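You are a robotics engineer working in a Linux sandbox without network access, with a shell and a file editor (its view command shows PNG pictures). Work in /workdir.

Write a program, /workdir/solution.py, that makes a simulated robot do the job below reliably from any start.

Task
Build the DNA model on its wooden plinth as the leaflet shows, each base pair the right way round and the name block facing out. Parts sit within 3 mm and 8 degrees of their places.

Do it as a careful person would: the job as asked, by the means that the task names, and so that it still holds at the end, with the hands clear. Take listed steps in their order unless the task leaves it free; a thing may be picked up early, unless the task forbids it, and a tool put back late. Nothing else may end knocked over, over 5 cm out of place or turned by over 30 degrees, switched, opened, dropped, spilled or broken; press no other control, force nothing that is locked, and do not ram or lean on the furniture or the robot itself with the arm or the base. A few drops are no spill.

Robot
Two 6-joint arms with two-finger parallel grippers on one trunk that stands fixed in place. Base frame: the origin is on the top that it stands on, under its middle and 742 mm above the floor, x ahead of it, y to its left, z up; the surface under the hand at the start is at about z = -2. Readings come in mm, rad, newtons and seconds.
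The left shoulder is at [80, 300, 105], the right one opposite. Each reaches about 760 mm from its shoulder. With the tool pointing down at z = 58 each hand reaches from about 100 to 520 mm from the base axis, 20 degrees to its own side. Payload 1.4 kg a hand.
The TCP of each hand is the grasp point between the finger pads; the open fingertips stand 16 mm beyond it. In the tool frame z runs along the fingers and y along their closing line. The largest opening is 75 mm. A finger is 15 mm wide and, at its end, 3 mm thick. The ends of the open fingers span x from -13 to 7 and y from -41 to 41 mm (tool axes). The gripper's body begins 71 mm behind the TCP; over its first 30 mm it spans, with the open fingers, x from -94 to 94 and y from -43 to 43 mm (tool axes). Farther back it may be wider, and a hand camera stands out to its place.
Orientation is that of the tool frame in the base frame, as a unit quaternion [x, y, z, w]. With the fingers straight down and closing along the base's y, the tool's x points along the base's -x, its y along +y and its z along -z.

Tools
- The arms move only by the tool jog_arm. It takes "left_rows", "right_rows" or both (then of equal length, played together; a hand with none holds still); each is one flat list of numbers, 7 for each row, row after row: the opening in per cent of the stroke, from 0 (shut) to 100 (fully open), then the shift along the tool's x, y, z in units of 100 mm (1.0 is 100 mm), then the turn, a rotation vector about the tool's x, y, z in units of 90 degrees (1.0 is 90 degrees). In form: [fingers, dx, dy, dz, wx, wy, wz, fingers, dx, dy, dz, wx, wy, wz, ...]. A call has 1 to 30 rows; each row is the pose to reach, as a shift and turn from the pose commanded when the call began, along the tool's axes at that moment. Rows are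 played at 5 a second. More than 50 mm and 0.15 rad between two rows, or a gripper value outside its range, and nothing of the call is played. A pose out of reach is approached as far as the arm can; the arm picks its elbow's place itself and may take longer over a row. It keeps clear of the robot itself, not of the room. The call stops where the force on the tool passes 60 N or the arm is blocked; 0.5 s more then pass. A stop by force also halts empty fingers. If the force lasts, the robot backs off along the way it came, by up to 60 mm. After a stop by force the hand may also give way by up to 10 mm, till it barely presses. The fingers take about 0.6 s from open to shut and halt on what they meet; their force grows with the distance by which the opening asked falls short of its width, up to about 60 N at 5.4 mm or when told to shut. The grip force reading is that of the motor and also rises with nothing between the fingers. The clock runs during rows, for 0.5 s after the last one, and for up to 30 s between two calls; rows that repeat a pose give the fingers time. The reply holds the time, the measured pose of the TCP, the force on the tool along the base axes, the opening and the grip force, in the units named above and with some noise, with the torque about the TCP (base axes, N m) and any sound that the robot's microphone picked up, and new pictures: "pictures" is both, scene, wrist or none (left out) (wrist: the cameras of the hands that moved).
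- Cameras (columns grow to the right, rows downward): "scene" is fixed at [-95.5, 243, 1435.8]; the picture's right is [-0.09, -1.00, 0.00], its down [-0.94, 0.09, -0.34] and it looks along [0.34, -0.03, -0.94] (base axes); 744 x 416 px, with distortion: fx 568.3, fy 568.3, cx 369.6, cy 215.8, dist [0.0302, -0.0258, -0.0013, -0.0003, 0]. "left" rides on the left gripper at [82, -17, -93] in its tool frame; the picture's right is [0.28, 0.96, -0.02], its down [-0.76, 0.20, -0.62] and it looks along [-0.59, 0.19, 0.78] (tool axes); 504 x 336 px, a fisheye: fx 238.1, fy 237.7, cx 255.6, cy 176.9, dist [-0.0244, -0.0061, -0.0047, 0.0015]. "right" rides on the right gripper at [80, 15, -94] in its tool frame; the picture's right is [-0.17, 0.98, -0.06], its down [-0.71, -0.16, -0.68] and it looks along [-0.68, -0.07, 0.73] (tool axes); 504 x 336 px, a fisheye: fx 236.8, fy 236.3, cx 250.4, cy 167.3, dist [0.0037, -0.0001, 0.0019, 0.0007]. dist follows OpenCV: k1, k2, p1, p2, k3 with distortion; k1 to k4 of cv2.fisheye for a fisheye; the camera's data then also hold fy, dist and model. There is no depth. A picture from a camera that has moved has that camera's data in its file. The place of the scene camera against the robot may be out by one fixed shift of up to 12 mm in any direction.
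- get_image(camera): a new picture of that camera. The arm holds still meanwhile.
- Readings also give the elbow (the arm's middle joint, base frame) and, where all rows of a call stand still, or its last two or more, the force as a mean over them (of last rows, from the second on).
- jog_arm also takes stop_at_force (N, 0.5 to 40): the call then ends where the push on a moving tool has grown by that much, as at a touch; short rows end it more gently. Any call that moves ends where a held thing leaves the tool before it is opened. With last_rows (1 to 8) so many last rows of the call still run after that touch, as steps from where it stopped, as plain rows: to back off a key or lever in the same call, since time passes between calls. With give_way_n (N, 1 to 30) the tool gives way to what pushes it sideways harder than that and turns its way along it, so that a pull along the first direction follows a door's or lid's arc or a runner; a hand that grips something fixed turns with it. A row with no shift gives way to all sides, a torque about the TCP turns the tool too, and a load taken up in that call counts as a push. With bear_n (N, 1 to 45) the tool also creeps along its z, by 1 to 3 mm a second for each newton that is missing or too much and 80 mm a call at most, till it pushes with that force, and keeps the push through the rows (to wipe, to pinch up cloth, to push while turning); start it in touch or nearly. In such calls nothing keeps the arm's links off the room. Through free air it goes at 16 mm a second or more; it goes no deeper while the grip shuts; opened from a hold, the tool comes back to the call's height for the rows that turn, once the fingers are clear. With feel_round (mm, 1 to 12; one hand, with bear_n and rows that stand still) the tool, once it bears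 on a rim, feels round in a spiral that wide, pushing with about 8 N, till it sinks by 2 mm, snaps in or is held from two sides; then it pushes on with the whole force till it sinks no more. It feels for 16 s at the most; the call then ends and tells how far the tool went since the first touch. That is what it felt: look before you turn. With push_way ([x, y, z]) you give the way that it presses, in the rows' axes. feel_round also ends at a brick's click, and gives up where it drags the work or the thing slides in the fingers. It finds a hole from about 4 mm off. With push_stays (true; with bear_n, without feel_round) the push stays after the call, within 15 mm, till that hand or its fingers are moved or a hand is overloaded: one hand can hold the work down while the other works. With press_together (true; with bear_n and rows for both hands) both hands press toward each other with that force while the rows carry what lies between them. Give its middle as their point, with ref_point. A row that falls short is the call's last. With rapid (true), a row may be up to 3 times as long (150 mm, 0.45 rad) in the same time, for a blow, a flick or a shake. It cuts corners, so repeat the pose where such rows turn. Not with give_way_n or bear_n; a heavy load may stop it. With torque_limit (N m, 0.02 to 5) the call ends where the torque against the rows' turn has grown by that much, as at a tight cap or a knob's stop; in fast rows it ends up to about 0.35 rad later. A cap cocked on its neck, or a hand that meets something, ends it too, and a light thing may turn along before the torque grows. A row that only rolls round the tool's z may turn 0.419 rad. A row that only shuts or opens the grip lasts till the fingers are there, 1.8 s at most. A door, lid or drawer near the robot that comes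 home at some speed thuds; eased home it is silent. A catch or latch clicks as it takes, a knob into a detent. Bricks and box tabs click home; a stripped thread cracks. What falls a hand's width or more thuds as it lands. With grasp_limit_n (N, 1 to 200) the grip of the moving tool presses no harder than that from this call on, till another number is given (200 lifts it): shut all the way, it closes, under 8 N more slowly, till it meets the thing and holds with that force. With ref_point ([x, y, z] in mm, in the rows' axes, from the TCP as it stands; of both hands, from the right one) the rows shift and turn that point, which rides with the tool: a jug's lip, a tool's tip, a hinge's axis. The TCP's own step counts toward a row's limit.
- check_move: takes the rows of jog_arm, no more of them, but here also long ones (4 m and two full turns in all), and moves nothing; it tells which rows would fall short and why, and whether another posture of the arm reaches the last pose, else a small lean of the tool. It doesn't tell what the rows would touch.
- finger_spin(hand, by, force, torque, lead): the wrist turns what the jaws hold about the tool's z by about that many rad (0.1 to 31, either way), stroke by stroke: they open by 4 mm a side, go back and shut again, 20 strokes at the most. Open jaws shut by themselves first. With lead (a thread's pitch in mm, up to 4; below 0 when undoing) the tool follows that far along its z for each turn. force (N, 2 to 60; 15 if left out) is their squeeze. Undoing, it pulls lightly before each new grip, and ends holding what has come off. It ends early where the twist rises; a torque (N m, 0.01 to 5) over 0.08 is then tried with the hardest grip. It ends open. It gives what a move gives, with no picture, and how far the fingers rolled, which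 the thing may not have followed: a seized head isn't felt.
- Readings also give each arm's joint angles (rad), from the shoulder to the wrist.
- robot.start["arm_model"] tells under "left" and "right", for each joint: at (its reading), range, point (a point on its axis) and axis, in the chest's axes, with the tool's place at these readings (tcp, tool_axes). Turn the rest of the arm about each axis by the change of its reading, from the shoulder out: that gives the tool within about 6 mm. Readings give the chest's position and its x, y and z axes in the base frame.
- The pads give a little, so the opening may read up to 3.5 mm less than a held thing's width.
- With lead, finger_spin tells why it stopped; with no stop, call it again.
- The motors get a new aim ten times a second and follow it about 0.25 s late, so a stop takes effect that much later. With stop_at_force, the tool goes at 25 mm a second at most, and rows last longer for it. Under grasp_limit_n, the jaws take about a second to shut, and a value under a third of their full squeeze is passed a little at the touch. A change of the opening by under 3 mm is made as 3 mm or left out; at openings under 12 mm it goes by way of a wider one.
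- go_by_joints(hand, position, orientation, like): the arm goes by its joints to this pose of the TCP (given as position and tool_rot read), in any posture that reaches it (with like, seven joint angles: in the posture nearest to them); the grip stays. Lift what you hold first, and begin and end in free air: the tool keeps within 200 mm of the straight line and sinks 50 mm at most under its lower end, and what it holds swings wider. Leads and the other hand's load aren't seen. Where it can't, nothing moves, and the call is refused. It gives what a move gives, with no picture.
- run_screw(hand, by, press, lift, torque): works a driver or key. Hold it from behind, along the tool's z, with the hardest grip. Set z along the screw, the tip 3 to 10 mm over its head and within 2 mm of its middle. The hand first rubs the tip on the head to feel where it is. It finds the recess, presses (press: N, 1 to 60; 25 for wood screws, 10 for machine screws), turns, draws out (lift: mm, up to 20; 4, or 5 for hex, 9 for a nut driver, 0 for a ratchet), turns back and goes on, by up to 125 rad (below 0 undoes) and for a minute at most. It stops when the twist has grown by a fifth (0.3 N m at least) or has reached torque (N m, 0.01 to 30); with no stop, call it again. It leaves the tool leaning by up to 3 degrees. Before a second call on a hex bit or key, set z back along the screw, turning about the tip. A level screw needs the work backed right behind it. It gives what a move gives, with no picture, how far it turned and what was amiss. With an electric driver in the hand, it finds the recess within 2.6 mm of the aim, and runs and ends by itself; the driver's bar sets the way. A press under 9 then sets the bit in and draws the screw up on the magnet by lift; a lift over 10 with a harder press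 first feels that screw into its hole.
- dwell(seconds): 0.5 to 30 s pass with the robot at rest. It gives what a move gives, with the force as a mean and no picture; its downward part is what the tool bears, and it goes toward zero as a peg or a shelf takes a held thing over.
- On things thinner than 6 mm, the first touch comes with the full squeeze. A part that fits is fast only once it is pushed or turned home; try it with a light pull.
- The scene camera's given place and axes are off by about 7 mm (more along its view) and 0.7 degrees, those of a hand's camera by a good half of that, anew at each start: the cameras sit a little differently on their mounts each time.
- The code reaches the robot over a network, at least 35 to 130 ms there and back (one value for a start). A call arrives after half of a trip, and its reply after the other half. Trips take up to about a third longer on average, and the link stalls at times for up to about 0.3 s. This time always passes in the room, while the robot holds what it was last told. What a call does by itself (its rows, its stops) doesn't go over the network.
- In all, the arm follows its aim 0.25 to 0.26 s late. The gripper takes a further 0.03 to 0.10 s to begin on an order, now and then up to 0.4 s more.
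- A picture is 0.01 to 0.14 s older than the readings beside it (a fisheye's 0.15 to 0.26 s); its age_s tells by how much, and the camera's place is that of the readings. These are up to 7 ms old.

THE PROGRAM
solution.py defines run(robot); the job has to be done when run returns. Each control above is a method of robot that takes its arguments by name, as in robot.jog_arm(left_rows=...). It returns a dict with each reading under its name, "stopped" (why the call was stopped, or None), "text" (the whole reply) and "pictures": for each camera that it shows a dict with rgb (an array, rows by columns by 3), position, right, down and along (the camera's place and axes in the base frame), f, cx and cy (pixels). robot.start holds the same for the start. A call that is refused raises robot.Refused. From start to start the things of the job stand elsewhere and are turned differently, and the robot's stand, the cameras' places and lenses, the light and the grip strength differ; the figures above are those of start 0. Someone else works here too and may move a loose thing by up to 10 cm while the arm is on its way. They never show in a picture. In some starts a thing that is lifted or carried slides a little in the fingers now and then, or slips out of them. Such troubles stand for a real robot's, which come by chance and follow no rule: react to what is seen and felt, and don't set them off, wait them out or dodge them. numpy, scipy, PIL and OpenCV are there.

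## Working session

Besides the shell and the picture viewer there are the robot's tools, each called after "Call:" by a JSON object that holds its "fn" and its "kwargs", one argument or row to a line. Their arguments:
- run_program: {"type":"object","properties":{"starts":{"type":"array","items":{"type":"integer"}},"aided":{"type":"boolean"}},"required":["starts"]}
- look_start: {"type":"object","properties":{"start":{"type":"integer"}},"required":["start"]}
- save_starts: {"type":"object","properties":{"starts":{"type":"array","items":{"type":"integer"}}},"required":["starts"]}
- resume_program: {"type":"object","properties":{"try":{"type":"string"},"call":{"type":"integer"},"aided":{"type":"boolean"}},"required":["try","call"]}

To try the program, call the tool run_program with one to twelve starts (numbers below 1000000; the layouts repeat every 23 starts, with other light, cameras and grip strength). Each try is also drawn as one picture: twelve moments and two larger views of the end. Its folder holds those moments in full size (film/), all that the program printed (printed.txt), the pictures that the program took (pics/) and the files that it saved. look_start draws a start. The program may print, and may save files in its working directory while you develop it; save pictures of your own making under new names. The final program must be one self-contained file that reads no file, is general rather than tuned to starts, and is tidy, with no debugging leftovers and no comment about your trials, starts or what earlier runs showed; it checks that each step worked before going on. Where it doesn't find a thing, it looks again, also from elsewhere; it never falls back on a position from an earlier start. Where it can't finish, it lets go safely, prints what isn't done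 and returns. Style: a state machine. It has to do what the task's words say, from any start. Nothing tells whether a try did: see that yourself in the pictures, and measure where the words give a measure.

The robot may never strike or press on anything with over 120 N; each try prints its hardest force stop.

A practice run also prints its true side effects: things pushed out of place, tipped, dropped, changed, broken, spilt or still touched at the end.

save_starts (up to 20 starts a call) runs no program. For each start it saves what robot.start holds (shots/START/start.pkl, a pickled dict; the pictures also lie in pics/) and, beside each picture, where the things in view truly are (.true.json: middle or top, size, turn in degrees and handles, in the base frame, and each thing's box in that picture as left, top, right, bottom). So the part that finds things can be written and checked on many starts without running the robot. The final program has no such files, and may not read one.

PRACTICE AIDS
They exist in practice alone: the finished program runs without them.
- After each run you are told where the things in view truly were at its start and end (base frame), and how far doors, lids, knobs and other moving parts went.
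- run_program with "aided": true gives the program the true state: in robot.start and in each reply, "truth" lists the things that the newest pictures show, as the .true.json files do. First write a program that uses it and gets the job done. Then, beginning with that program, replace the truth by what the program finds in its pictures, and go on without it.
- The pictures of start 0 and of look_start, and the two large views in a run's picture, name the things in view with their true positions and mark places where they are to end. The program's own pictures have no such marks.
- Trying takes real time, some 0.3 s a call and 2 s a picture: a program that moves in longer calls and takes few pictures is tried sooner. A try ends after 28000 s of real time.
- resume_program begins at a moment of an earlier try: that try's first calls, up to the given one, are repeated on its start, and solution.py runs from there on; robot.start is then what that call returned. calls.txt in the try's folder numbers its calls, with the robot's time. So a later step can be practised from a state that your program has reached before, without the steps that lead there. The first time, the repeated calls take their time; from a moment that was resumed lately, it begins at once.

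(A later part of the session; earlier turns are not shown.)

```bash
cd /workdir && cat src/c_kit.py src/d_view.py
```

```text
# ---------------------------------------------------------------------------
# The kit at its nominal size, and the gripper
# ---------------------------------------------------------------------------

# The leaflet's strand from the plinth up; its last base points at the name block.
STRAND = "ATGGCTAAC"
TWIST = 36 * DEG
HUB_HEIGHT, PAIR_HEIGHT, PEG_TOP = 10.0, 8.0, 26.0
PLINTH_TOP, PLINTH_HUB, FRAME_Y = 21.0, 46.0, -53.0


def rung_shape():
    solids = [(lathe((15, 0), (15, HUB_HEIGHT)), GREY), (peg(8, 5, HUB_HEIGHT, PEG_TOP, 1.5), GREY)]
    balls = []
    sugar, phosphate = (55, 0, 10), (52.6, 16.1, 18.9)
    backbone = [(54.1, -9.9, 4.2), sugar, phosphate, (50.1, 22.7, 22.6)]
    for T in (turn(), turn(z=np.pi)):
        solids.append((apply(T, box(12, 55, -4, 4, 2.5, 8.1)), GREY))
        solids += [(apply(T, rod(a, b, 3.5)), PURPLE) for a, b in zip(backbone, backbone[1:])]
        balls += [(apply(T, sugar), 8.1, PURPLE), (apply(T, phosphate), 5.7, ORANGE)]
    return Shape(solids, balls)


def pair_shape(long_colour, short_colour):
    def end(x):
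        outline = ((abs(x), 10.85), (36.8, 10.85), (43.7, 5.8))
        return np.vstack([box(a, a, -b, b, 0, PAIR_HEIGHT) for a, b in outline]) * (np.sign(x), 1, 1)

    walls = ((-8.3, 8.3, 5.3, 10.85), (-8.3, 8.3, -10.85, -5.3), (-12, -8.3, -10.85, 10.85))
    return Shape([(end(8.3), long_colour), (end(-12), short_colour)]
                 + [(box(*wall, 0, PAIR_HEIGHT), long_colour) for wall in walls])


def plinth_shape():
    slab = np.vstack([peg(69.6, 69.6, 4.5, PLINTH_TOP, 1.6), rectangle(-65, 65, -65, 65, 0)])
    frame = ((-39.6, 39.6, 8.7, 12.3), (-39.6, 39.6, -12.3, -8.7), (36, 39.6, -8.7, 8.7),
             (-39.6, -36, -8.7, 8.7))
    first_peg = turn(z=-90 * DEG - len(STRAND) * TWIST)
    return Shape([(slab, WOOD), (lathe((28.4, PLINTH_TOP), (28.4, 28.8), sides=32), STEEL),
                  (lathe((15.1, 28.8), (15.1, PLINTH_HUB)), STEEL),
                  (apply(first_peg, peg(8, 5, PLINTH_HUB, 53, 1.5)), STEEL)]
                 + [(box(*wall, PLINTH_TOP, 27) + (0, FRAME_Y, 0), STEEL) for wall in frame])


def finger_shape(side):
    """A finger in the tool's axes with its pad at y = 0, and the gripper's body behind it."""
    sections = [rectangle(-5.4, 6.3, 0, 2.7, 16), rectangle(-28.9, 5.7, 0.8, 7.6, -10.7),
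                rectangle(-62.3, 7.1, 3.4, 23, -47.5)]
    solids = [(sections[0] + sections[1], FINGER), (sections[1] + sections[2], FINGER),
              (box(-64, 8, -1, 27, -75, -46), UNKNOWN), (box(-94, 8, -45, 28, -100, -59), UNKNOWN)]
    return Shape([(np.multiply(corners, (1, side, 1)), material) for corners, material in solids])


class Kind:
    """A sort of part: its shape, how many the kit has, and the colour patches that betray it."""

    def __init__(self, name, shape, count, symmetry, patches):
        self.name, self.shape, self.count = name, shape, count
        self.symmetry, self.patches = symmetry, patches


RUNG = Kind("rung", rung_shape(), len(STRAND), np.pi, [(PURPLE, (55, 0, 10), 70, 700)])
PAIR_AT = Kind("A-T pair", pair_shape(GREEN, RED), sum(base in "AT" for base in STRAND), 2 * np.pi,
               [(GREEN, (17, 0, 6), 250, 2500), (RED, (-27, 0, 6), 150, 1500)])
PAIR_GC = Kind("G-C pair", pair_shape(YELLOW, BLUE), sum(base in "GC" for base in STRAND), 2 * np.pi,
               [(YELLOW, (17, 0, 6), 250, 2500), (BLUE, (-27, 0, 6), 150, 1500)])
PLINTH = Kind("plinth", plinth_shape(), 1, 2 * np.pi, [(WOOD, (0, 0, 14), 4000, 30000)])
BLOCK = Kind("name block", Shape([(box(-35, 35, -8, 8, 0, 20), WHITE)]), 1, np.pi,
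             [(WHITE, (0, 0, 10), 150, 3500)])
CAP = Kind("cap", Shape([(lathe((14.6, 0), (14.6, 16.2), (11.9, 21), (6, 24)), BLACK)]), 1, 1e-3,
           [(BLACK, (0, 0, 11), 350, 1300)])
KINDS = (PLINTH, RUNG, PAIR_AT, PAIR_GC, CAP, BLOCK)
FINGERS = {side: finger_shape(side) for side in (1, -1)}


# ---------------------------------------------------------------------------
# Pictures, and fitting the models' edges to them
# ---------------------------------------------------------------------------


class Picture:
    """One hand-camera picture with its fisheye lens, balanced on the table's white."""

    def __init__(self, data):
        self.focal = np.array([data["f"], data.get("fy", data["f"])])
        self.centre = np.array([data["cx"], data["cy"]])
        self.distortion = np.asarray(data["dist"], float)
        self.raw = np.asarray(data["rgb"], np.float32)
        self.size = np.array(self.raw.shape[1::-1])
        u, _, vt = np.linalg.svd(np.c_[data["right"], data["down"], data["along"]])
        self.read_pose = pose(u @ vt, data["position"])
        self.rgb = self.raw / 170.0

    def _bent(self, angle):
        return angle * np.polyval(np.r_[self.distortion[::-1], 1.0], angle ** 2)

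    def pixels(self, points):
        r = np.maximum(np.hypot(points[..., 0], points[..., 1]), 1e-9)
        stretch = self._bent(np.arctan2(r, points[..., 2]).clip(0, 1.5)) / r
        return points[..., :2] * stretch[..., None] * self.focal + self.centre

    def rays(self, pixels):
        flat = (np.asarray(pixels, float) - self.centre) / self.focal
        grid = np.linspace(0, 1.5, 400)
        angle = np.interp(np.linalg.norm(flat, axis=-1), self._bent(grid), grid)[..., None]
        return np.concatenate([unit(flat) * np.sin(angle), np.cos(angle)], axis=-1)

    def inside(self, pixels, margin=4):
        """Whether pixels lie within the frame and within the lens's round field."""
        framed = ((pixels >= margin) & (pixels <= self.size - 1 - margin)).all(-1)
        return framed & (np.linalg.norm(pixels - self.centre, axis=-1) < 0.49 * self.size[0] - margin)

    def sample(self, pixels):
        grid = pixels.astype(np.float32)
        return cv2.remap(self.rgb, grid[..., 0], grid[..., 1], cv2.INTER_CUBIC,
                         borderMode=cv2.BORDER_REPLICATE)

    def balance(self, camera):
        """Takes the bright, colourless stretch of the near table as white."""
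        pixels = np.mgrid[0:self.size[0]:6, 0:self.size[1]:6].reshape(2, -1).T
        steep = (self.rays(pixels) @ camera[2, :3] < -0.45) & self.inside(pixels)
        colours = self.raw[pixels[steep, 1], pixels[steep, 0]]
        colours = colours[colours.min(1) > 0.62 * colours.max(1)]
        if len(colours) > 20:
            low, high = np.percentile(colours.sum(1), (72, 96))
            bright = colours[(colours.sum(1) >= low) & (colours.sum(1) <= high)]
            self.rgb = self.raw / np.maximum(np.median(bright, axis=0), 20.0)

    def colour_masks(self):
        """For each material, the pixels that could show it."""
        hue, saturation, value = cv2.split(
            cv2.cvtColor(cv2.GaussianBlur(self.rgb, (0, 0), 0.7), cv2.COLOR_RGB2HSV))
        coloured = (saturation > 0.3) & (saturation * value > 0.09)
        hues = {RED: (335, 372), ORANGE: (0, 34), WOOD: (4, 46), YELLOW: (32, 72), GREEN: (85, 170),
                BLUE: (200, 243), PURPLE: (240, 300)}
        masks = {material: coloured & ((hue - low) % 360 < high - low)
                 for material, (low, high) in hues.items()}
        smooth = cv2.GaussianBlur(value, (0, 0), 1.0)
        around = cv2.morphologyEx(smooth, cv2.MORPH_CLOSE, np.ones((61, 61), np.uint8))
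        masks[STEEL] = ~coloured
        masks[GREY] = ~coloured & (value > 0.2 * around) & (value < 0.75 * around)
        masks[WHITE] = ~coloured & (smooth > 0.35 * around) & (smooth < 0.84 * around) & (around > 0.55)
        masks[BLACK] = ~coloured & (value < 0.42 * around) & (around > 0.55)
        return masks


def trace(scene, rays):
    """What rays from the camera meet in a scene of (shape, pose in the camera, size) entries."""
    depth, entry = np.full(len(rays), np.inf), np.full(len(rays), -1)
    solid, material = np.full(len(rays), -1), np.full(len(rays), TABLE)
    normal = np.zeros((len(rays), 3))
    for number, (shape, T, size) in enumerate(scene):
        near = np.flatnonzero(T[:3, 3] @ T[:3, 3] - (rays @ T[:3, 3]) ** 2 < (shape.reach * size) ** 2)
        if not len(near):
            continue
        ray, far, which, facing = shape.cast(inverse(T)[:3, 3] / size, rays[near] @ T[:3, :3])
        nearer = far * size < depth[near[ray]]
        ray = near[ray[nearer]]
        depth[ray], entry[ray], solid[ray] = far[nearer] * size, number, which[nearer]
        material[ray], normal[ray] = shape.material[which[nearer]], facing[nearer] @ T[:3, :3].T
    return depth, entry, solid, material, normal


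class Outline:
    """The edge points of one scene entry that should show, and the colour step across each."""

    def __init__(self, picture, scene, number, up, least_step=0.2):
        shape, T, size = scene[number]
        points, ways, solids = shape.contour(inverse(T)[:3, 3] / size)
        seen = apply(T, points * size)
        pixels = picture.pixels(seen)
        framed = np.flatnonzero(picture.inside(pixels))
        cells = np.floor(pixels[framed] / 2.0) @ (1, 1000) + solids[framed] * 1e6
        keep = framed[np.unique(cells, return_index=True)[1]]
        points, seen, pixels, solids = points[keep], seen[keep], pixels[keep], solids[keep]
        across = unit(picture.pixels(seen + 0.1 * ways[keep] @ T[:3, :3].T) - pixels)[:, ::-1] * (1, -1)
        probes = pixels + np.array([0.0, -0.4, 0.4, -2.0, 2.0])[:, None, None] * across
        depth, entry, solid, material, normal = (
            a.reshape(5, len(points), *a.shape[1:])
            for a in trace(scene, picture.rays(probes.reshape(-1, 2))))
        far = np.linalg.norm(seen, axis=1)
        shade = np.where(entry < 0, 1.0, 0.62 + 0.38 * np.clip(normal @ up, -0.3, 1.0))
        colour = PAINT[material] * shade[..., None]
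        step, wide_step = colour[2] - colour[1], colour[4] - colour[3]
        strength = np.linalg.norm(step, axis=1)
        good = ((depth[0] > far - 1.5) & (depth[1:3].min(0) > far - 8.0)
                & ((entry[1:3] == number) & (solid[1:3] == solids)).any(0)
                & (material != UNKNOWN).all(0) & (material[1:3] == material[3:5]).all(0)
                & (strength > least_step) & (np.linalg.norm(wide_step, axis=1) > least_step))
        self.points, self.across, self.step = points[good] * size, across[good], wide_step[good]
        self.solids, self.materials = solids[good], material[1:3, good]
        self.trust = np.where(self.materials[0] == self.materials[1], 0.25, 1.0)

    def _probe(self):
        """Weights that turn a colour difference into a share of the expected step."""
        probe = self.step - 0.6 * self.step.mean(1, keepdims=True)
        return probe / (probe * self.step).sum(1, keepdims=True)

    def hunt(self, picture, T, covariance):
        """The twist, of many drawn from the covariance, that lays most points on their edges."""
        chance = np.random.default_rng(0)
        some = chance.permutation(len(self.points))[:80]
        points, across, probe = self.points[some], self.across[some], self._probe()[some]
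        best = mean = np.zeros(6)
        for reach in (3.5, 3.0, 2.5, 2.0, 1.5):
            twists = np.vstack([best, chance.multivariate_normal(mean, covariance, 300)])
            turns = Rotation.from_rotvec(twists[:, 3:]).as_matrix()
            pixels = picture.pixels(apply(T, points @ turns.transpose(0, 2, 1) + twists[:, None, :3]))
            step = picture.sample(pixels + reach * across) - picture.sample(pixels - reach * across)
            score = (step * probe).sum(2).clip(0, 0.6) @ self.trust[some]
            elite = twists[np.argsort(-score)[:20]]
            best, mean, covariance = elite[0], elite[:8].mean(0), np.cov(elite.T) + 0.05 * covariance
        return best

    def search(self, picture, T, span):
        """Where each edge point shows within span pixels, and whether it was found at all."""
        pixels = picture.pixels(apply(T, self.points))
        offsets = np.arange(-span - 1.5, span + 1.51, 0.5)
        line = pixels[:, None] + offsets[:, None] * self.across[:, None]
        along = self.across[:, None, ::-1] * (0.8, -0.8)
        colours = (picture.sample(line - along) + picture.sample(line) + picture.sample(line + along)) / 3
        profile = np.einsum("nkc,nc->nk", colours, self._probe())
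        slope = (profile[:, 4:] - profile[:, :-4] + profile[:, 3:-1] - profile[:, 1:-3]) / 3
        peak, before, after = slope[:, 1:-1], slope[:, :-2], slope[:, 2:]
        offsets = offsets[3:-3]
        score = np.minimum(peak, 0.4) * (1 - 0.5 * (offsets / (span + 0.5)) ** 2)
        score = np.where((peak >= before) & (peak > after), score, 0.0)
        rows, best = np.arange(len(pixels)), score.argmax(1)
        peak, before, after = peak[rows, best], before[rows, best], after[rows, best]
        fine = 0.25 * (after - before) / np.maximum(2 * peak - before - after, 1e-6)
        found = (score[rows, best] > 0) & (peak > 0.09)
        return pixels + (offsets[best] + fine.clip(-0.5, 0.5))[:, None] * self.across, found

    def misfit(self, picture, T, targets):
        """Each point's distance from its edge in pixels, and its slope by a twist of the body."""
        seen = apply(T, self.points)
        nudged = picture.pixels(seen + 0.01 * np.vstack([np.zeros(3), T[:3, :3].T])[:, None])
        off = ((nudged - targets) * self.across).sum(2)
        slope = (off[1:] - off[0]).T / 0.01
        return off[0], np.hstack([slope, np.cross(self.points, slope)])


class Fit:
    """A body's pose in the camera, fitted to the picture from a guess with a known covariance."""

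    EDGE_NOISE = 0.35
    FEWEST_POINTS = 14

    def __init__(self, picture, scene, number, up, covariance, hunt=False):
        scene = list(scene)
        shape, guess, self.size = scene[number]
        self.pose, self.quality, self.count = guess, 0.0, 0
        stiffness = np.linalg.inv(covariance)
        for spans in ((), (3, 2), (2,)) if hunt else ((4, 3, 2), (2,)):
            scene[number] = (shape, self.pose, self.size)
            self.outline = outline = Outline(picture, scene, number, up)
            if len(outline.points) < self.FEWEST_POINTS:
                return
            if not spans:
                self.pose = guess @ from_twist(outline.hunt(picture, guess, covariance))
            for span in spans:
                targets, found = outline.search(picture, self.pose, span)
                for width in (0.6 * span, 0.3 * span):
                    off, slope = outline.misfit(picture, self.pose, targets)
                    weight = found * outline.trust / (1 + (off / width) ** 2) ** 2 / width ** 2
                    drift = to_twist(inverse(guess) @ self.pose)
                    twist = np.linalg.solve((slope.T * weight) @ slope + stiffness,
                                            -(slope.T * weight) @ off - stiffness @ drift)
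                    self.pose = self.pose @ from_twist(twist)
        off, slope = outline.misfit(picture, self.pose, targets)
        weight = found * outline.trust / (1 + (off / 0.6) ** 2) ** 2
        # Neighbouring points share their errors, so many of them count for only a few.
        weight /= self.EDGE_NOISE ** 2 * max(1.0, weight.sum() / 25)
        self.information, self.pull = (slope.T * weight) @ slope, -(slope.T * weight) @ off
        self.covariance = np.linalg.inv(self.information + stiffness)
        self.matched = found & (np.abs(off) < 0.9)
        self.count = len(off)
        self.quality = self.matched @ outline.trust / outline.trust.sum()

    def turned(self, yaw):
        """The same fit for a body that looks alike after this turn about its z."""
        twin, change = copy.copy(self), adjoint(turn(z=yaw))
        twin.pose, twin.pull = self.pose @ turn(z=yaw), change.T @ self.pull
        twin.information = change.T @ self.information @ change
        twin.covariance = change.T @ self.covariance @ change
        return twin
```

```bash
cd /workdir && cat src/f_kinematics.py src/g_arm.py src/h_world.py
```

```text
# ---------------------------------------------------------------------------
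# The arms' kinematics
# ---------------------------------------------------------------------------


def about(axis, angles):
    """Rotation matrices about the x, y or z axis (0, 1 or 2), one for each angle."""
    R = np.zeros(np.shape(angles) + (3, 3))
    a, b = (axis + 1) % 3, (axis + 2) % 3
    R[..., axis, axis] = 1.0
    R[..., a, a] = R[..., b, b] = np.cos(angles)
    R[..., b, a], R[..., a, b] = np.sin(angles), -np.sin(angles)
    return R


def poses(R, p):
    T = np.zeros(np.broadcast_shapes(R.shape[:-2], np.shape(p)[:-1]) + (4, 4))
    T[..., :3, :3], T[..., :3, 3], T[..., 3, 3] = R, p, 1.0
    return T


class Kinematics:
    """One arm, with the joints swing, shoulder, elbow, wrist, side and roll.

    All methods take a single posture or pose as well as an array of them.
    """

    AXES = (2, 1, 1, 1, 0, 2)

    def __init__(self, start, side):
        model, moving = start["arm_model"][side], [0, 1, 3, 4, 5, 6]
        chest = np.round(start["chest position"])
        point, axis = np.array(model["point"])[moving] + chest, np.array(model["axis"])[moving]
        u, _, vt = np.linalg.svd(np.transpose(model["tool_axes"]))
        tool = pose(u @ vt, model["tcp"] + chest)
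        centre = point[5] + axis[5] * ((point[4] - point[5]) @ axis[5])
        lengths = np.linalg.norm(np.diff([*point[1:4], centre], axis=0), axis=1)
        self.base = np.r_[point[0, :2], point[1, 2]]
        self.links = np.array([(np.linalg.norm(point[1] - self.base), 0, 0), *np.outer(lengths, UP),
                               (0, 0, 0), -apply(inverse(tool), centre)])
        posture = self.solve(tool)[0]
        sense = np.sign((self.chain(posture)[2] * axis).sum(1))
        travel = np.array(model["range"])[moving] - np.array(model["at"])[moving, None]
        self.low, self.high = np.sort(posture[:, None] + sense[:, None] * travel).T

    def chain(self, q):
        """The tool's pose, a point on each joint's axis, and the axes."""
        R, p, points, axes = np.eye(3), self.base + np.zeros(q.shape[:-1] + (3,)), [], []
        for joint, axis in enumerate(self.AXES):
            R = R @ about(axis, q[..., joint])
            points.append(p)
            axes.append(R[..., axis])
            p = p + R @ self.links[joint]
        return poses(R, p), np.stack(points, -2), np.stack(axes, -2)

    def tool(self, q):
        return self.chain(q)[0]

    def jacobian(self, q, point):
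        """How a point that rides with the tool shifts and turns with each joint."""
        _, points, axes = self.chain(q)
        return np.vstack([np.cross(axes, point - points).T, axes.T])

    def solve(self, T):
        """The posture for a pose of the tool, and by how many mm the arm is too short for it."""
        centre = T[..., :3, 3] - T[..., :3, :3] @ self.links[5] - self.base
        swing = np.arctan2(centre[..., 1], centre[..., 0])
        M = about(2, -swing) @ T[..., :3, :3]
        pitch = np.arctan2(M[..., 0, 2], M[..., 2, 2]) % (2 * np.pi)
        side, roll = -np.arcsin(M[..., 1, 2].clip(-1, 1)), np.arctan2(M[..., 1, 0], M[..., 1, 1])
        upper, fore, wrist = self.links[1:4, 2]
        out = np.hypot(centre[..., 0], centre[..., 1]) - self.links[0, 0] - wrist * np.sin(pitch)
        up = centre[..., 2] - wrist * np.cos(pitch)
        span = np.hypot(out, up)
        elbow = np.arccos(((span ** 2 - upper ** 2 - fore ** 2) / (2 * upper * fore)).clip(-1, 1))
        shoulder = np.arctan2(out, up) - np.arctan2(fore * np.sin(elbow), upper + fore * np.cos(elbow))
        q = np.stack([swing, shoulder, elbow, pitch - shoulder - elbow, side, roll], -1)
        return q, np.maximum(span - upper - fore, 0.0)

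    def slack(self, q):
        """The angle that is left to the nearest joint limit."""
        return np.minimum(q - self.low, self.high - q).min(-1)


# ---------------------------------------------------------------------------
# Driving an arm
# ---------------------------------------------------------------------------

FULL_GAP = 75.0
DOWN = np.diag([-1.0, 1.0, -1.0, 1.0])


class Arm:
    """Keeps one arm's readings and the posture it was last told, and turns postures into rows."""

    # Friction leaves each joint up to this far short of its aim.
    STICKING = np.array([2.5, 4.0, 4.5, 5.0, 2.5, 2.5]) * 1e-3

    def __init__(self, robot, side):
        self.robot, self.side = robot, side
        self.kin = Kinematics(robot.start, side)
        self.note(robot.start)
        self.aim, self.lag, self.opening = self.read, np.zeros(6), FULL_GAP
        self.in_step = False

    def note(self, reply):
        quaternion = reply[self.side + "_tool_rot"]
        self.tool = pose(Rotation.from_quat(quaternion).as_matrix(), reply[self.side + "_position"])
        self.read = self.kin.solve(self.tool)[0]
        self.gap = reply[self.side + "_finger_gap"]
        self.force = np.array(reply[self.side + "_contact_force"], float)

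    def get_in_step(self):
        """Rows count from the commanded pose; only a move to an absolute pose makes it known."""
        for margin in (0.05, 0.15, 0.3):
            posture = self.read.clip(self.kin.low + margin, self.kin.high - margin)
            T = self.kin.tool(posture)
            try:
                reply = self.robot.go_by_joints(
                    hand=self.side, position=T[:3, 3].tolist(),
                    orientation=Rotation.from_matrix(T[:3, :3]).as_quat().tolist())
            except self.robot.Refused:
                continue
            self.note(reply)
            self.in_step = not reply["stopped"]
            self.aim = posture if self.in_step else self.read
            return

    def paced(self, postures, stride):
        """The way through the postures, in rows of at most stride mm that start and end gently."""
        corners = np.vstack([self.aim, postures])
        shares = np.linspace(0, 1, 9)[1:, None, None]
        fine = corners[:-1] + shares * np.diff(corners, axis=0)
        fine = np.vstack([self.aim, fine.transpose(1, 0, 2).reshape(-1, 6)])
        T = self.kin.tool(fine)
        step = np.maximum(np.linalg.norm(np.diff(T[:, :3, 3], axis=0), axis=1),
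                          200 * np.linalg.norm(np.diff(T[:, :3, :3], axis=0), axis=(1, 2)))
        gone = np.r_[0.0, np.cumsum(step + 1e-9)]
        for count in itertools.count(1):
            speeds = np.minimum(np.arange(1, count + 1), np.arange(count, 0, -1)).clip(0, 3) / 3
            if speeds.sum() * stride >= gone[-1]:
                break
        marks = np.cumsum(speeds) / speeds.sum() * gone[-1]
        return list(np.transpose([np.interp(marks, gone, joint) for joint in fine.T]))

    def rows(self, postures, openings):
        """The rows for jog_arm; the arm is taken to have been told them."""
        back, rows = inverse(self.kin.tool(self.aim)), []
        for posture, opening in zip(postures, openings):
            twist = to_twist(back @ self.kin.tool(posture))
            rows += [100 * opening / FULL_GAP, *twist[:3] / 100, *twist[3:] / (90 * DEG)]
            self.lag = (self.lag + posture - self.aim).clip(-self.STICKING, self.STICKING)
            self.aim, self.opening = posture, opening
        return [float(value) for value in rows]


def play(scripts, look=False):
    """Plays a list of (posture, opening) on each arm at once, and returns the last reply."""
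    length = max(len(script) for script in scripts.values())
    for first in range(0, length, 30):
        call = {"pictures": "wrist"} if look and first + 30 >= length else {}
        for arm, script in scripts.items():
            piece = (script + script[-1:] * length)[first:min(first + 30, length)]
            call[arm.side + "_rows"] = arm.rows(*zip(*piece))
        reply = arm.robot.jog_arm(**call)
        for arm in scripts:
            arm.note(reply)
            if reply["stopped"]:
                arm.aim, arm.in_step = arm.read, False
        if reply["stopped"]:
            break
    return reply


# ---------------------------------------------------------------------------
# What is believed about the parts and about the arms' errors
# ---------------------------------------------------------------------------


def spread(mm, degrees):
    """Standard deviations of a twist."""
    return np.r_[np.broadcast_to(mm, 3), np.broadcast_to(degrees, 3) * DEG]


LYING_ANYWHERE = spread((30, 30, 0.1), (0.1, 0.1, 20))


class Belief:
    """One Kalman filter over all that is estimated; each member owns a slice of its state."""

    def __init__(self):
        self.covariance, self.members = np.zeros((0, 0)), []

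    def add(self, member, deviations):
        count = len(self.covariance)
        member.slot = np.arange(count, count + len(deviations))
        self.covariance = np.pad(self.covariance, (0, len(deviations)))
        self.members.append(member)
        self.loosen(member, deviations)

    def remove(self, member):
        self.members.remove(member)
        self.covariance = np.delete(np.delete(self.covariance, member.slot, 0), member.slot, 1)
        for other in self.members:
            other.slot = other.slot - len(member.slot) * (other.slot > member.slot[0])

    def loosen(self, member, deviations):
        self.covariance[member.slot, member.slot] += np.square(deviations)

    def forget(self, member, deviations):
        self.covariance[member.slot] = self.covariance[:, member.slot] = 0.0
        self.loosen(member, deviations)

    def absorb(self, predict, measured, information, pull=0.0):
        """Takes in a measured pose; predict gives the expected one and its Jacobian."""
        done = np.zeros(len(self.covariance))
        for _ in range(3):
            expected, jacobian = predict()
            cross = self.covariance @ jacobian.T
            gain = cross @ np.linalg.inv(np.eye(6) + information @ jacobian @ cross)
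            surprise = to_twist(inverse(expected) @ measured) + jacobian @ done
            step = gain @ (pull + information @ surprise) - done
            for member in self.members:
                member.correct(step[member.slot])
            done += step
        self.covariance -= gain @ information @ cross.T
        self.covariance = (self.covariance + self.covariance.T) / 2


class Numbers:
    """Plain estimated numbers."""

    def __init__(self, belief, values, deviations):
        self.values = np.array(values, float)
        belief.add(self, deviations)

    def correct(self, step):
        self.values += step


class Frame:
    """An estimated pose relative to a parent frame."""

    def __init__(self, belief, parent, local, deviations):
        self.belief, self.parent, self.local = belief, parent, local
        self.slide = np.eye(4)
        belief.add(self, deviations)

    def correct(self, step):
        self.local = self.local @ from_twist(step)

    def pose(self):
        return (self.parent.pose() if self.parent else np.eye(4)) @ self.slide @ self.local

    def jacobian(self):
        """How the frame's twist, about the base's origin and axes, depends on the state."""
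        jacobian = self.parent.jacobian() if self.parent else np.zeros((6, len(self.belief.covariance)))
        jacobian[:, self.slot] = adjoint(self.pose())
        return jacobian

    def located(self):
        """The pose, and how a twist about the frame's own axes depends on the state."""
        return self.pose(), adjoint(inverse(self.pose())) @ self.jacobian()

    def put(self, parent, local, deviations):
        self.parent, self.local = parent, local
        self.belief.forget(self, deviations)


class Linkage(Numbers):
    """An arm's true end: its joints read with offsets, have backlash and sag under load."""

    def __init__(self, belief, kin):
        self.kin = kin
        self.foot = Frame(belief, None, shift(*kin.base), spread((12, 6, 5), (0.4, 1, 0.4)))
        offsets, sag = (0.4, 0.6, 0.6, 3, 2, 2), (0, 0.4, 0.3, 0.6, 0, 0)
        backlash = (0.15, 0.05, 0.05, 0.05, 0.05, 0.05)
        super().__init__(belief, np.zeros(18), np.array(offsets + backlash + sag) * DEG)
        self.read, self.heading = np.zeros(6), np.zeros(6)

    def _levers(self, read):
        points = self.kin.chain(read)[1][..., :2]
        reach = np.linalg.norm(points[..., 4:5, :] - points, axis=-1)
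        return reach * (0, 1 / 400, 1 / 250, 1 / 74, 0, 0)

    def errors(self, read, heading=0.0):
        """What has to be added to the joints' readings."""
        offsets, backlash, sag = self.values.reshape(3, 6)
        return offsets + backlash * heading + sag * self._levers(read)

    def mounting(self):
        return self.foot.pose() @ shift(*-self.kin.base)

    def pose(self):
        return self.mounting() @ self.kin.tool(self.read + self.errors(self.read, self.heading))

    def jacobian(self):
        by_joint = self.kin.jacobian(self.read + self.errors(self.read, self.heading), np.zeros(3))
        jacobian = self.foot.jacobian()
        by_joint = adjoint(self.mounting()) @ by_joint
        jacobian[:, self.slot] = np.hstack([by_joint, by_joint * self.heading,
                                            by_joint * self._levers(self.read)])
        return jacobian


class Hand:
    """Where an arm's jaws, fingers and camera truly are."""

    WOBBLE = spread(0.45, 0.13)

    def __init__(self, belief, arm, start_picture):
        self.belief, self.arm = belief, arm
        self.linkage = Linkage(belief, arm.kin)
        self.flange = Frame(belief, self.linkage, np.eye(4), spread(1.5, 0.7))
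        self.jaws = Frame(belief, self.flange, np.eye(4), self.WOBBLE)
        mount = inverse(arm.tool) @ start_picture.read_pose
        self.camera = Frame(belief, self.jaws, mount, spread(4, 0.35))
        self.fingers = [Frame(belief, self.jaws, np.eye(4), spread(0.25, 0.25)) for _ in FINGERS]
        for finger, side in zip(self.fingers, FINGERS):
            finger.shape, finger.sightings = FINGERS[side], 0
        # Whatever the joints' errors, the TCP is read to some millimetres in front of the arm.
        ahead = shift(*arm.kin.base) @ shift(340) @ DOWN
        self.linkage.read = arm.kin.solve(ahead)[0]
        belief.absorb(self.flange.located, ahead, np.diag(spread(3, 90) ** -2))
        self.follow()

    def follow(self):
        """Takes over the arm's latest readings."""
        self.linkage.read, self.linkage.heading = self.arm.read, self.arm.lag / Arm.STICKING
        self.jaws.put(self.flange, np.eye(4), self.WOBBLE)
        for finger, side in zip(self.fingers, FINGERS):
            finger.slide = shift(y=side * self.arm.gap / 2)

    def posture_for(self, T):
        """The readings at which the jaws have these poses, and the slack to the arm's limits."""
        kin = self.arm.kin
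        true, short = kin.solve(inverse(self.linkage.mounting()) @ T @ inverse(self.flange.local))
        read = true - self.linkage.errors(true - self.linkage.errors(true))
        return read, np.minimum(kin.slack(read), read[..., 2] - 0.15 - short / 100)

    def chain(self, read):
        """The jaws' poses and the joints' places and axes at these readings."""
        T, points, axes = self.arm.kin.chain(read + self.linkage.errors(read))
        mounting = self.linkage.mounting()
        return mounting @ T @ self.flange.local, apply(mounting, points), axes


class Part(Frame):
    """One piece of the kit."""

    def __init__(self, belief, kind, parent, local):
        super().__init__(belief, parent, local, LYING_ANYWHERE)
        self.kind, self.shape, self.sightings = kind, kind.shape, 0


class World:
    """The table, the parts found so far and the hands."""

    def __init__(self, arms, start):
        self.belief = Belief()
        self.scale = Numbers(self.belief, [1.0], [0.05])
        self.table = Frame(self.belief, None, shift(z=-4), spread((0, 0, 5), 0))
        self.hands = [Hand(self.belief, arm, Picture(start["pictures"][arm.side])) for arm in arms]
        self.parts, self.leaflet = [], None

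    @property
    def size(self):
        return self.scale.values[0]

    def of_kind(self, kind):
        return [part for part in self.parts if part.kind is kind]

    def load_of(self, hand):
        return next((part for part in self.parts if part.parent is hand.jaws), None)

    def add(self, kind, T):
        local = shift(*T[:2, 3]) @ turn(z=yaw_of(T))
        self.parts.append(Part(self.belief, kind, self.table, local))
        return self.parts[-1]

    def drop(self, part):
        self.parts.remove(part)
        self.belief.remove(part)
```

```bash
cd /workdir && cat src/i_look.py src/j_leaflet.py src/k_room.py src/m_skills.py
```

```text
# ---------------------------------------------------------------------------
# Bringing the belief up to date with a picture
# ---------------------------------------------------------------------------


class Look:
    """Fits what is known to one picture, finds what is new in it and drops what has gone."""

    FARTHEST = 520.0

    def __init__(self, world, hand, data):
        self.world, self.hand, self.belief = world, hand, world.belief
        self.picture = Picture(data)
        self.picture.balance(hand.camera.pose())
        self.masks = self.picture.colour_masks()
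        self.fits = {}
        for finger in hand.fingers:
            if finger.sightings < 8 and hand.arm.gap > 30:
                self.track(finger, 0.6)
        self.track_parts(3.0)
        for kind in KINDS:
            for guess in self.guesses(kind):
                self.discover(kind, guess)
        self.track_parts(8.0)
        self.camera, self.finger_scene = hand.camera.pose(), self.scene()[1][:2]

    def colour_at(self, places):
        """How well each of a grid of places is seen, and whether it shows a colour."""
        grid = np.indices(self.picture.size // 4).T * 4 + 2
        hidden = trace(self.finger_scene, self.picture.rays(grid.reshape(-1, 2)))[1] >= 0
        free = self.picture.inside(grid) & ~hidden.reshape(grid.shape[:2])
        seen = apply(inverse(self.camera), places)
        pixels = self.picture.pixels(seen).astype(np.float32)
        weight = cv2.remap(free.astype(np.float32), pixels / 4 - 0.5, None, cv2.INTER_NEAREST)
        rgb = self.picture.sample(pixels)
        saturation = 1 - rgb.min(-1) / np.maximum(rgb.max(-1), 0.05)
        return (weight * np.minimum(1.0, 400 / np.linalg.norm(seen, axis=-1)) ** 2,
                (saturation * 6 - 0.7).clip(0, 1))

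    def size_of(self, body):
        return 1.0 if body in self.hand.fingers else self.world.size

    def scene(self):
        """The bodies that may show, and their entries for tracing."""
        back = inverse(self.hand.camera.pose())
        bodies = self.hand.fingers + self.world.parts
        return bodies, [(body.shape, back @ body.pose(), self.size_of(body)) for body in bodies]

    def expect(self, body, size, local=np.eye(4)):
        """The pose in the camera at which a model of that size covers the body, and its Jacobian."""
        place = body.pose() @ local
        T = inverse(self.hand.camera.pose()) @ place
        jacobian = adjoint(inverse(place)) @ (body.jacobian() - self.hand.camera.jacobian())
        if body not in self.hand.fingers:
            T[:3, 3] *= size / self.world.size
            jacobian[:3] *= size / self.world.size
            jacobian[:3, self.world.scale.slot[0]] = -T[:3, 3] @ T[:3, :3] / self.world.size
        return T, jacobian

    def doubt(self, body, local=np.eye(4)):
        T, jacobian = self.expect(body, self.size_of(body), local)
        return T, jacobian @ self.belief.covariance @ jacobian.T

    def blur(self, T, covariance):
        """By how many pixels a body's expected place in the picture may be off."""
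        sight = unit(T[:3, 3] @ T[:3, :3])
        across = np.trace(covariance[:3, :3]) - sight @ covariance[:3, :3] @ sight
        mm = np.sqrt(across / 2 + 600 * np.trace(covariance[3:, 3:]))
        return mm * self.picture.focal[0] / np.linalg.norm(T[:3, 3])

    def take(self, body, fit):
        self.belief.absorb(lambda: self.expect(body, fit.size), fit.pose, fit.information, fit.pull)
        self.fits[body] = fit
        body.sightings += 1

    def track(self, body, least_quality):
        T, covariance = self.doubt(body)
        bodies, scene = self.scene()
        fit = Fit(self.picture, scene, bodies.index(body), self.hand.camera.pose()[2, :3],
                  covariance, hunt=self.blur(T, covariance) > 2.0)
        self.last = fit
        drift = to_twist(inverse(T) @ fit.pose)
        if fit.quality >= least_quality and drift @ np.linalg.solve(covariance, drift) < 40:
            self.take(body, fit)
        return fit

    def track_parts(self, most_blur):
        eye = self.hand.camera.pose()[:3, 3]
        for part in sorted(self.world.parts, key=lambda p: np.linalg.norm(p.pose()[:3, 3] - eye)):
            T, covariance = self.doubt(part)
            if (part not in self.fits and np.linalg.norm(T[:3, 3]) < self.FARTHEST
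                    and self.picture.inside(self.picture.pixels(T[:3, 3]), -20)
                    and self.blur(T, covariance) < most_blur):
                self.track(part, 0.7)

    def agreement(self, shape, poses_in_camera):
        """For each pose, the share of the shape's spots that the picture shows in their colour."""
        seen = shape.spots * self.world.size @ poses_in_camera[:, :3, :3].transpose(0, 2, 1)
        pixels = self.picture.pixels(seen + poses_in_camera[:, None, :3, 3])
        column, row = pixels.round().astype(int).clip(0, self.picture.size - 1).transpose(2, 0, 1)
        shares = [self.masks[material][row, column][:, shape.spot_materials == material].mean(1)
                  for material in np.unique(shape.spot_materials)]
        return np.mean(shares, axis=0)

    def guesses(self, kind):
        """For each patch of colour that no known body explains, poses of a part that would."""
        for material, anchor, least_area, most_area in kind.patches:
            mask = cv2.morphologyEx(self.masks[material].astype(np.uint8), cv2.MORPH_OPEN,
                                    np.ones((3, 3), np.uint8))
            count, numbers, stats, middles = cv2.connectedComponentsWithStats(mask)
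            for number in 1 + np.argsort(-stats[1:, cv2.CC_STAT_AREA]):
                camera, size = self.hand.camera.pose(), self.world.size
                ray = camera[:3, :3] @ self.picture.rays(middles[number])
                far = (self.world.table.local[2, 3] + anchor[2] * size - camera[2, 3]) / ray[2]
                area = stats[number, cv2.CC_STAT_AREA] * (far / self.picture.focal[0]) ** 2
                if not (0 < far < self.FARTHEST and ray[2] < -0.3 and least_area < area < most_area):
                    continue
                pixels = np.argwhere(numbers == number)[:, ::-1]
                rays = self.picture.rays(pixels[::1 + len(pixels) // 40])
                bodies, scene = self.scene()
                known = [entry for body, entry in zip(bodies, scene)
                         if body in self.fits or body.parent is not self.world.table]
                if np.mean(trace(known, rays)[1] >= 0) > 0.4:
                    continue
                turns = about(2, np.arange(0, 360, 4) * DEG)
                options = poses(turns, camera[:3, 3] + far * ray - turns @ anchor * size)
                shares = self.agreement(kind.shape, inverse(camera) @ options)
                if shares.max() > 0.4 or kind is BLOCK:
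                    best = options[sum(np.roll(shares, k) for k in range(-2, 3)).argmax()]
                    yield [best @ turn(z=k * np.pi / 2) for k in range(4 if kind is PLINTH else 1)]

    def fit_new(self, kind, guess):
        T, covariance = self.doubt(self.world.table, inverse(self.world.table.pose()) @ guess)
        sight = unit(T[:3, 3] @ T[:3, :3])
        mm, degrees = {PLINTH: (10, 8), BLOCK: (9, 15), CAP: (3, 0.1)}.get(kind, (3, 4))
        loose = np.diag(spread((mm, mm, 0.3), (0.2, 0.2, degrees)) ** 2)
        loose[3:5, 3:5] += covariance[3:5, 3:5]
        loose[:3, :3] += np.outer(sight, sight) * covariance[2, 2] / sight[2] ** 2
        scene = [entry for body, entry in zip(*self.scene())
                 if body in self.fits or body.parent is not self.world.table]
        return Fit(self.picture, scene + [(kind.shape, T, self.world.size)], len(scene),
                   self.hand.camera.pose()[2, :3], loose, hunt=True)

    def discover(self, kind, guesses):
        fit = max((self.fit_new(kind, guess) for guess in guesses), key=lambda f: f.quality)
        self.tried = getattr(self, "tried", []) + [(kind, fit)]
        if fit.quality < 0.8 or fit.count < 20:
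            return
        options = []
        for part in self.world.of_kind(kind):
            T, jacobian = self.expect(part, fit.size)
            yaw = yaw_of(inverse(T) @ fit.pose)
            turned = fit.turned(wrap(yaw, kind.symmetry) - yaw)
            drift = to_twist(inverse(T) @ turned.pose)
            covariance = jacobian @ self.belief.covariance @ jacobian.T + turned.covariance
            options.append((drift @ np.linalg.solve(covariance, drift), np.linalg.norm(drift[:3]),
                            part, turned))
        if options and min(options, key=lambda o: o[0])[0] < 40:
            _, _, part, turned = min(options, key=lambda o: o[0])
            if part not in self.fits:
                self.take(part, turned)
            return
        for _, distance, part, _ in options:
            if distance < 25:
                if part in self.fits:
                    return
                print("moved", kind.name, distance)
                self.world.drop(part)
        self.take(self.world.add(kind, self.hand.camera.pose() @ fit.pose), fit)


# ---------------------------------------------------------------------------
# The leaflet's board, which the arms have to keep clear of
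# ---------------------------------------------------------------------------

BOARD_LEAN = 30 * DEG
BOARD = Shape([(np.array(rectangle(0, 190, -200, 200, 0) + rectangle(143, 150, -200, 200, 250)), WHITE)])
# Its coloured drawings, to the left of its middle and up its slope.
DRAWINGS = np.array([(152, 216), (74, 209), (-2, 206), (-75, 202), (-150, 198), (154, 117), (78, 115),
                     (2, 115), (-75, 114), (-151, 112), (157, 29), (78, 25), (-16, 36), (-131, 48)])


def find_leaflet(world, looks):
    """The board's pose and size that put colour on its drawings and none beside them."""
    side = np.r_[DRAWINGS[:, 0], DRAWINGS[:, 0] + 39, DRAWINGS[:, 0] - 39]
    slope = np.tile(DRAWINGS[:, 1], 3)
    probes = np.c_[slope * np.sin(BOARD_LEAN), side, slope * np.cos(BOARD_LEAN)]
    weights = np.repeat([1.0, -0.5, -0.5], len(DRAWINGS)) / len(DRAWINGS)
    corner, cell, counts = np.array([300, -620, world.table.local[2, 3]]), 8.0, np.array([80, 155, 30])
    cells = corner + cell * np.indices(counts).reshape(3, counts[0], -1).transpose(1, 2, 0)
    colour, views = 0.0, 1.0
    for look in looks:
        seen, coloured = look.colour_at(cells)
        colour, views = colour + seen * coloured, views + seen
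    colour = (colour / views).reshape(counts)

    chance = np.random.default_rng(0)
    guesses = chance.uniform((380, -400, -0.45, 0.9), (700, 400, 0.45, 1.2), (60000, 4))
    for reach in (8, 5, 3, 0):
        T = poses(about(2, guesses[:, 2]), np.c_[guesses[:, :2], np.full(len(guesses), corner[2])])
        places = (apply(T, probes * guesses[:, 3, None, None]) - corner) / cell
        scores = map_coordinates(colour, places.transpose(2, 0, 1), order=1) @ weights
        best = np.argsort(-scores)[:60]
        found = (T[best[0]], guesses[best[0], 3], scores[best[0]])
        guesses = np.repeat(guesses[best], 50, axis=0)
        guesses += chance.normal(size=guesses.shape) * reach * (1, 1, 0.005, 0.004)
    return found


# ---------------------------------------------------------------------------
# Room to move
# ---------------------------------------------------------------------------


def string(start, end, radius, count):
    """Balls (x, y, z, radius) from one point to another; the points may be arrays of points."""
    shares = np.linspace(0, 1, count)[:, None]
    points = np.asarray(start, float)[..., None, :] * (1 - shares) + np.asarray(end)[..., None, :] * shares
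    return np.concatenate([points, np.full(points.shape[:-1] + (1,), float(radius))], -1)


MAST = Shape([(lathe((62, 0), (62, 75), (45, 150), (45, 600)), BLACK)])
ARM_FOOT = Shape([(box(-45, 45, -105, 105, 0, 22), BLACK), (lathe((52, 0), (58, 135)), BLACK)])
GRIPPER_BODY = np.vstack([string((x, -33, -80), (x, 33, -80), 19, 4) for x in (-14, -34, -54, -74)]
                         + [string((-44, 0, -110), (-44, 0, -166), 38, 3)])


def hand_beads(hand, gap, spacing):
    """Balls that cover the gripper and its camera, in the jaws' frame."""
    camera = hand.camera.local[:3, 3]
    return np.vstack([GRIPPER_BODY, string((-10, 0, -118), camera - 12 * UP, 14, 5),
                      np.r_[camera + (6, 0, -10), 25]]
                     + [FINGERS[side].beads(spacing) + (0, side * gap / 2, 0, 0) for side in FINGERS])


def carried(T, beads):
    radii = np.broadcast_to(beads[:, 3:], T.shape[:-2] + (len(beads), 1))
    return np.concatenate([apply(T, beads[:, :3]), radii], -1)


def arm_beads(hand, postures, riders):
    """Balls that cover the arm in each posture, with those that ride on its jaws."""
    T, points, axes = hand.chain(postures)
    _, shoulder, elbow, wrist, centre, _ = np.moveaxis(points, -2, 0)
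    along = unit(wrist - elbow)
    crook = elbow + 14 * along + 58 * np.cross(along, axes[..., 2, :])
    return np.concatenate([string(0.55 * shoulder + 0.45 * elbow, elbow, 50, 6), string(crook, wrist, 44, 9),
                           string(wrist, centre - 45 * axes[..., 4, :], 40, 3), carried(T, riders)], -2)


class Room:
    """All that one hand has to keep clear of, as it stands now."""

    def __init__(self, world, hand, ignore=(), other_arm=True):
        self.hand, self.floor = hand, world.table.local[2, 3]
        self.things = [(part.shape, part.pose(), world.size) for part in world.parts
                       if part not in ignore and part.parent is not hand.jaws]
        self.things += [(MAST, np.eye(4), 1.0)]
        self.things += [(ARM_FOOT, shift(*other.arm.kin.base[:2]), 1.0) for other in world.hands]
        if world.leaflet:
            self.things.append((BOARD, world.leaflet[0] @ shift(-6), world.leaflet[1] * 1.02))
        self.other = None
        for other in world.hands:
            if other is not hand and other_arm:
                self.other = arm_beads(other, other.arm.read, hand_beads(other, other.arm.gap, 25))

    def clearance(self, beads, enough):
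        """For each row of balls, the least gap to any thing, up to what is enough."""
        least = np.full(len(beads), float(enough))
        rows, flat = np.repeat(np.arange(len(beads)), beads.shape[1]), beads.reshape(-1, 4)
        for shape, T, size in self.things:
            local = apply(inverse(T), flat[:, :3]) / size
            outside = np.linalg.norm(local - local.clip(shape.low, shape.high), axis=1)
            near = np.flatnonzero(outside * size - flat[:, 3] < least[rows])
            if len(near):
                gaps = np.maximum(shape.distance(local[near]), outside[near] - 1e3 * (outside[near] == 0))
                np.minimum.at(least, rows[near], gaps * size - flat[near, 3])
        if self.other is not None:
            gaps = (cdist(flat[:, :3], self.other[:, :3]) - self.other[:, 3]).min(1) - flat[:, 3]
            least = np.minimum(least, gaps.reshape(beads.shape[:2]).min(1) - 25)
        return least

    def headroom(self, beads):
        return (beads[..., 2] - beads[..., 3]).min(-1) - self.floor

    def route(self, goal, riders, margin=14.0):
        """Postures that lead the arm to the goal clear of everything, or None."""
        hand, kin = self.hand, self.hand.arm.kin
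        ends = np.array([hand.arm.aim, goal])
        A, B = hand.chain(ends)[0]
        start, end = (np.r_[np.arctan2(*(T[1::-1, 3] - kin.base[1::-1])),
                            np.linalg.norm(T[:2, 3] - kin.base[:2]), T[2, 3], share]
                      for share, T in enumerate((A, B)))
        change = B[:3, :3] @ A[:3, :3].T
        by_joints = np.diff(ends[:, 0] - ends[:, 5])[0]
        yaw = np.arctan2(change[1, 0] - change[0, 1], change[0, 0] + change[1, 1])
        yaw = by_joints + wrap(yaw - by_joints)
        tilt = rotation_vector(about(2, -yaw) @ change)

        def room(postures):
            beads = arm_beads(hand, postures, riders)
            return np.minimum(self.clearance(beads, margin), self.headroom(beads))

        at_ends = room(ends) - 1.0
        for corners, lengths in self._detours(start, end, 100 * (abs(yaw) + np.linalg.norm(tilt))):
            gone = np.r_[0, np.cumsum(lengths)]
            marks = np.union1d(gone, np.arange(0, gone[-1], 12.0))
            bearing, radius, z, share = (np.interp(marks, gone, column) for column in corners.T)
            R = about(2, yaw * share) @ Rotation.from_rotvec(np.outer(share, tilt)).as_matrix() @ A[:3, :3]
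            p = np.c_[kin.base[0] + radius * np.cos(bearing), kin.base[1] + radius * np.sin(bearing), z]
            postures = hand.posture_for(poses(R, p))[0]
            postures = postures.clip(np.minimum(kin.low + 0.04, ends.min(0)),
                                     np.maximum(kin.high - 0.04, ends.max(0)))
            if np.abs(np.diff(postures, axis=0)).max() > 0.4 or postures[:, 2].min() < 0.1:
                continue
            needed = np.minimum(at_ends[0] + 0.3 * marks, at_ends[1] + 0.3 * (gone[-1] - marks))
            needed = np.minimum(needed, margin - 1.0)
            if all((room(postures[k::4]) >= needed[k::4]).all() for k in (2, 0, 1, 3) if k < len(marks)):
                return [*postures[1:-1], goal]
        return None

    @staticmethod
    def _detours(start, end, turn_length, count=600):
        """Ways through two corners (bearing, radius, height, share of the turn), short ones first."""
        chance = np.random.default_rng(0)
        shares = np.sort(chance.uniform(-0.3, 1.3, (count, 2)).clip(0, 1))[..., None]
        vias = start + shares * (end - start)
        boldness = np.linspace(0, 1, count)[:, None]
        vias[..., 0] += boldness * chance.normal(0, 0.15, (count, 2))
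        vias[..., 1] += boldness * (chance.normal(-40, 150, (count, 1)) + chance.normal(0, 40, (count, 2)))
        vias[..., 2] += boldness * (chance.exponential(130, (count, 1)) + chance.normal(0, 40, (count, 2)))
        vias[..., 3] += boldness * chance.normal(0, 0.6, (count, 2))
        vias = vias.clip((-2.2, 90, 0, 0), (2.2, 620, 400, 1))
        corners = np.concatenate([np.tile(start, (count, 1, 1)), vias, np.tile(end, (count, 1, 1))], 1)
        steps = np.diff(corners, axis=1) * (1, 1, 1, turn_length)
        steps[..., 0] *= (corners[:, 1:, 1] + corners[:, :-1, 1]) / 2
        lengths = np.linalg.norm(steps, axis=2) + 1e-3
        heights = (corners[:, 1:, 2] + corners[:, :-1, 2]) / 2
        order = np.argsort((lengths * (1 + heights / 200)).sum(1))
        return zip(corners[order], lengths[order])


# ---------------------------------------------------------------------------
# Moving and looking
# ---------------------------------------------------------------------------


class Setback(Exception):
    """A step did not work out; the state machine decides how to go on."""


def straight(A, B, step):
    """Poses from A to B, at most step mm or half as many degrees apart."""
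    twist = to_twist(inverse(A) @ B)
    count = int(max(np.linalg.norm(twist[:3]), 2 * np.linalg.norm(twist[3:]) / DEG) / step) + 1
    return [A @ from_twist(twist * k / count) for k in range(1, count + 1)]


class Body:
    """The robot's two arms and eyes, working on the shared picture of the world."""

    def __init__(self, robot):
        self.world = World([Arm(robot, side) for side in ("left", "right")], robot.start)
        self.hands = self.world.hands
        self.looks = {hand: Look(self.world, hand, robot.start["pictures"][hand.arm.side])
                      for hand in self.hands}

    def perform(self, scripts, look=False):
        rest = 1 if look else 0
        reply = play({hand.arm: script + script[-1:] * rest for hand, script in scripts.items()}, look)
        for hand in scripts:
            hand.follow()
        if reply["stopped"]:
            raise Setback("the arm was stopped: " + reply["stopped"])
        for hand in scripts if look else ():
            self.looks[hand] = Look(self.world, hand, reply["pictures"][hand.arm.side])

    def riders(self, hand, gap):
        beads, load = hand_beads(hand, gap, 12), self.world.load_of(hand)
        if load:
            beads = np.vstack([beads, carried(load.local, load.shape.beads(12) * self.world.size)])
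        return beads

    def travel(self, hand, T, opening=None, look=False):
        """Goes to a pose through free air."""
        arm = hand.arm
        if not arm.in_step:
            arm.get_in_step()
        opening = arm.opening if opening is None else opening
        goal = hand.posture_for(T)[0].clip(arm.kin.low + 0.03, arm.kin.high - 0.03)
        way = Room(self.world, hand).route(goal, self.riders(hand, max(opening, arm.gap)))
        if way is None:
            raise Setback("there is no clear way for the %s arm" % arm.side)
        stride = 28 if self.world.load_of(hand) else 38
        self.perform({hand: [(posture, opening) for posture in arm.paced(way, stride)]}, look)

    def glide(self, hand, targets, step, opening=None, look=False):
        """Goes straight through poses of the jaws, making up for each joint's dead travel."""
        arm, way = hand.arm, [hand.jaws.pose()]
        for target in targets:
            way += straight(way[-1], target, step)
        dead = arm.STICKING - hand.linkage.values[6:12]
        at, *wanted = hand.posture_for(np.array(way))[0]
        aim, heading, script = arm.aim, arm.lag / arm.STICKING, []
        for posture in wanted:
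            change = posture - at
            moving = (np.abs(change) > 8e-4) | (change * heading > 0.99 * np.abs(change))
            aim = aim + moving * (change + (np.sign(change) - heading) * dead)
            at, heading = at + moving * change, np.where(moving, np.sign(change), heading)
            script.append((aim.clip(arm.kin.low + 0.01, arm.kin.high - 0.01),
                           arm.opening if opening is None else opening))
        self.perform({hand: script}, look)

    def set_jaws(self, hand, opening, look=False):
        self.perform({hand: [(hand.arm.aim, opening)] * 3}, look)
```

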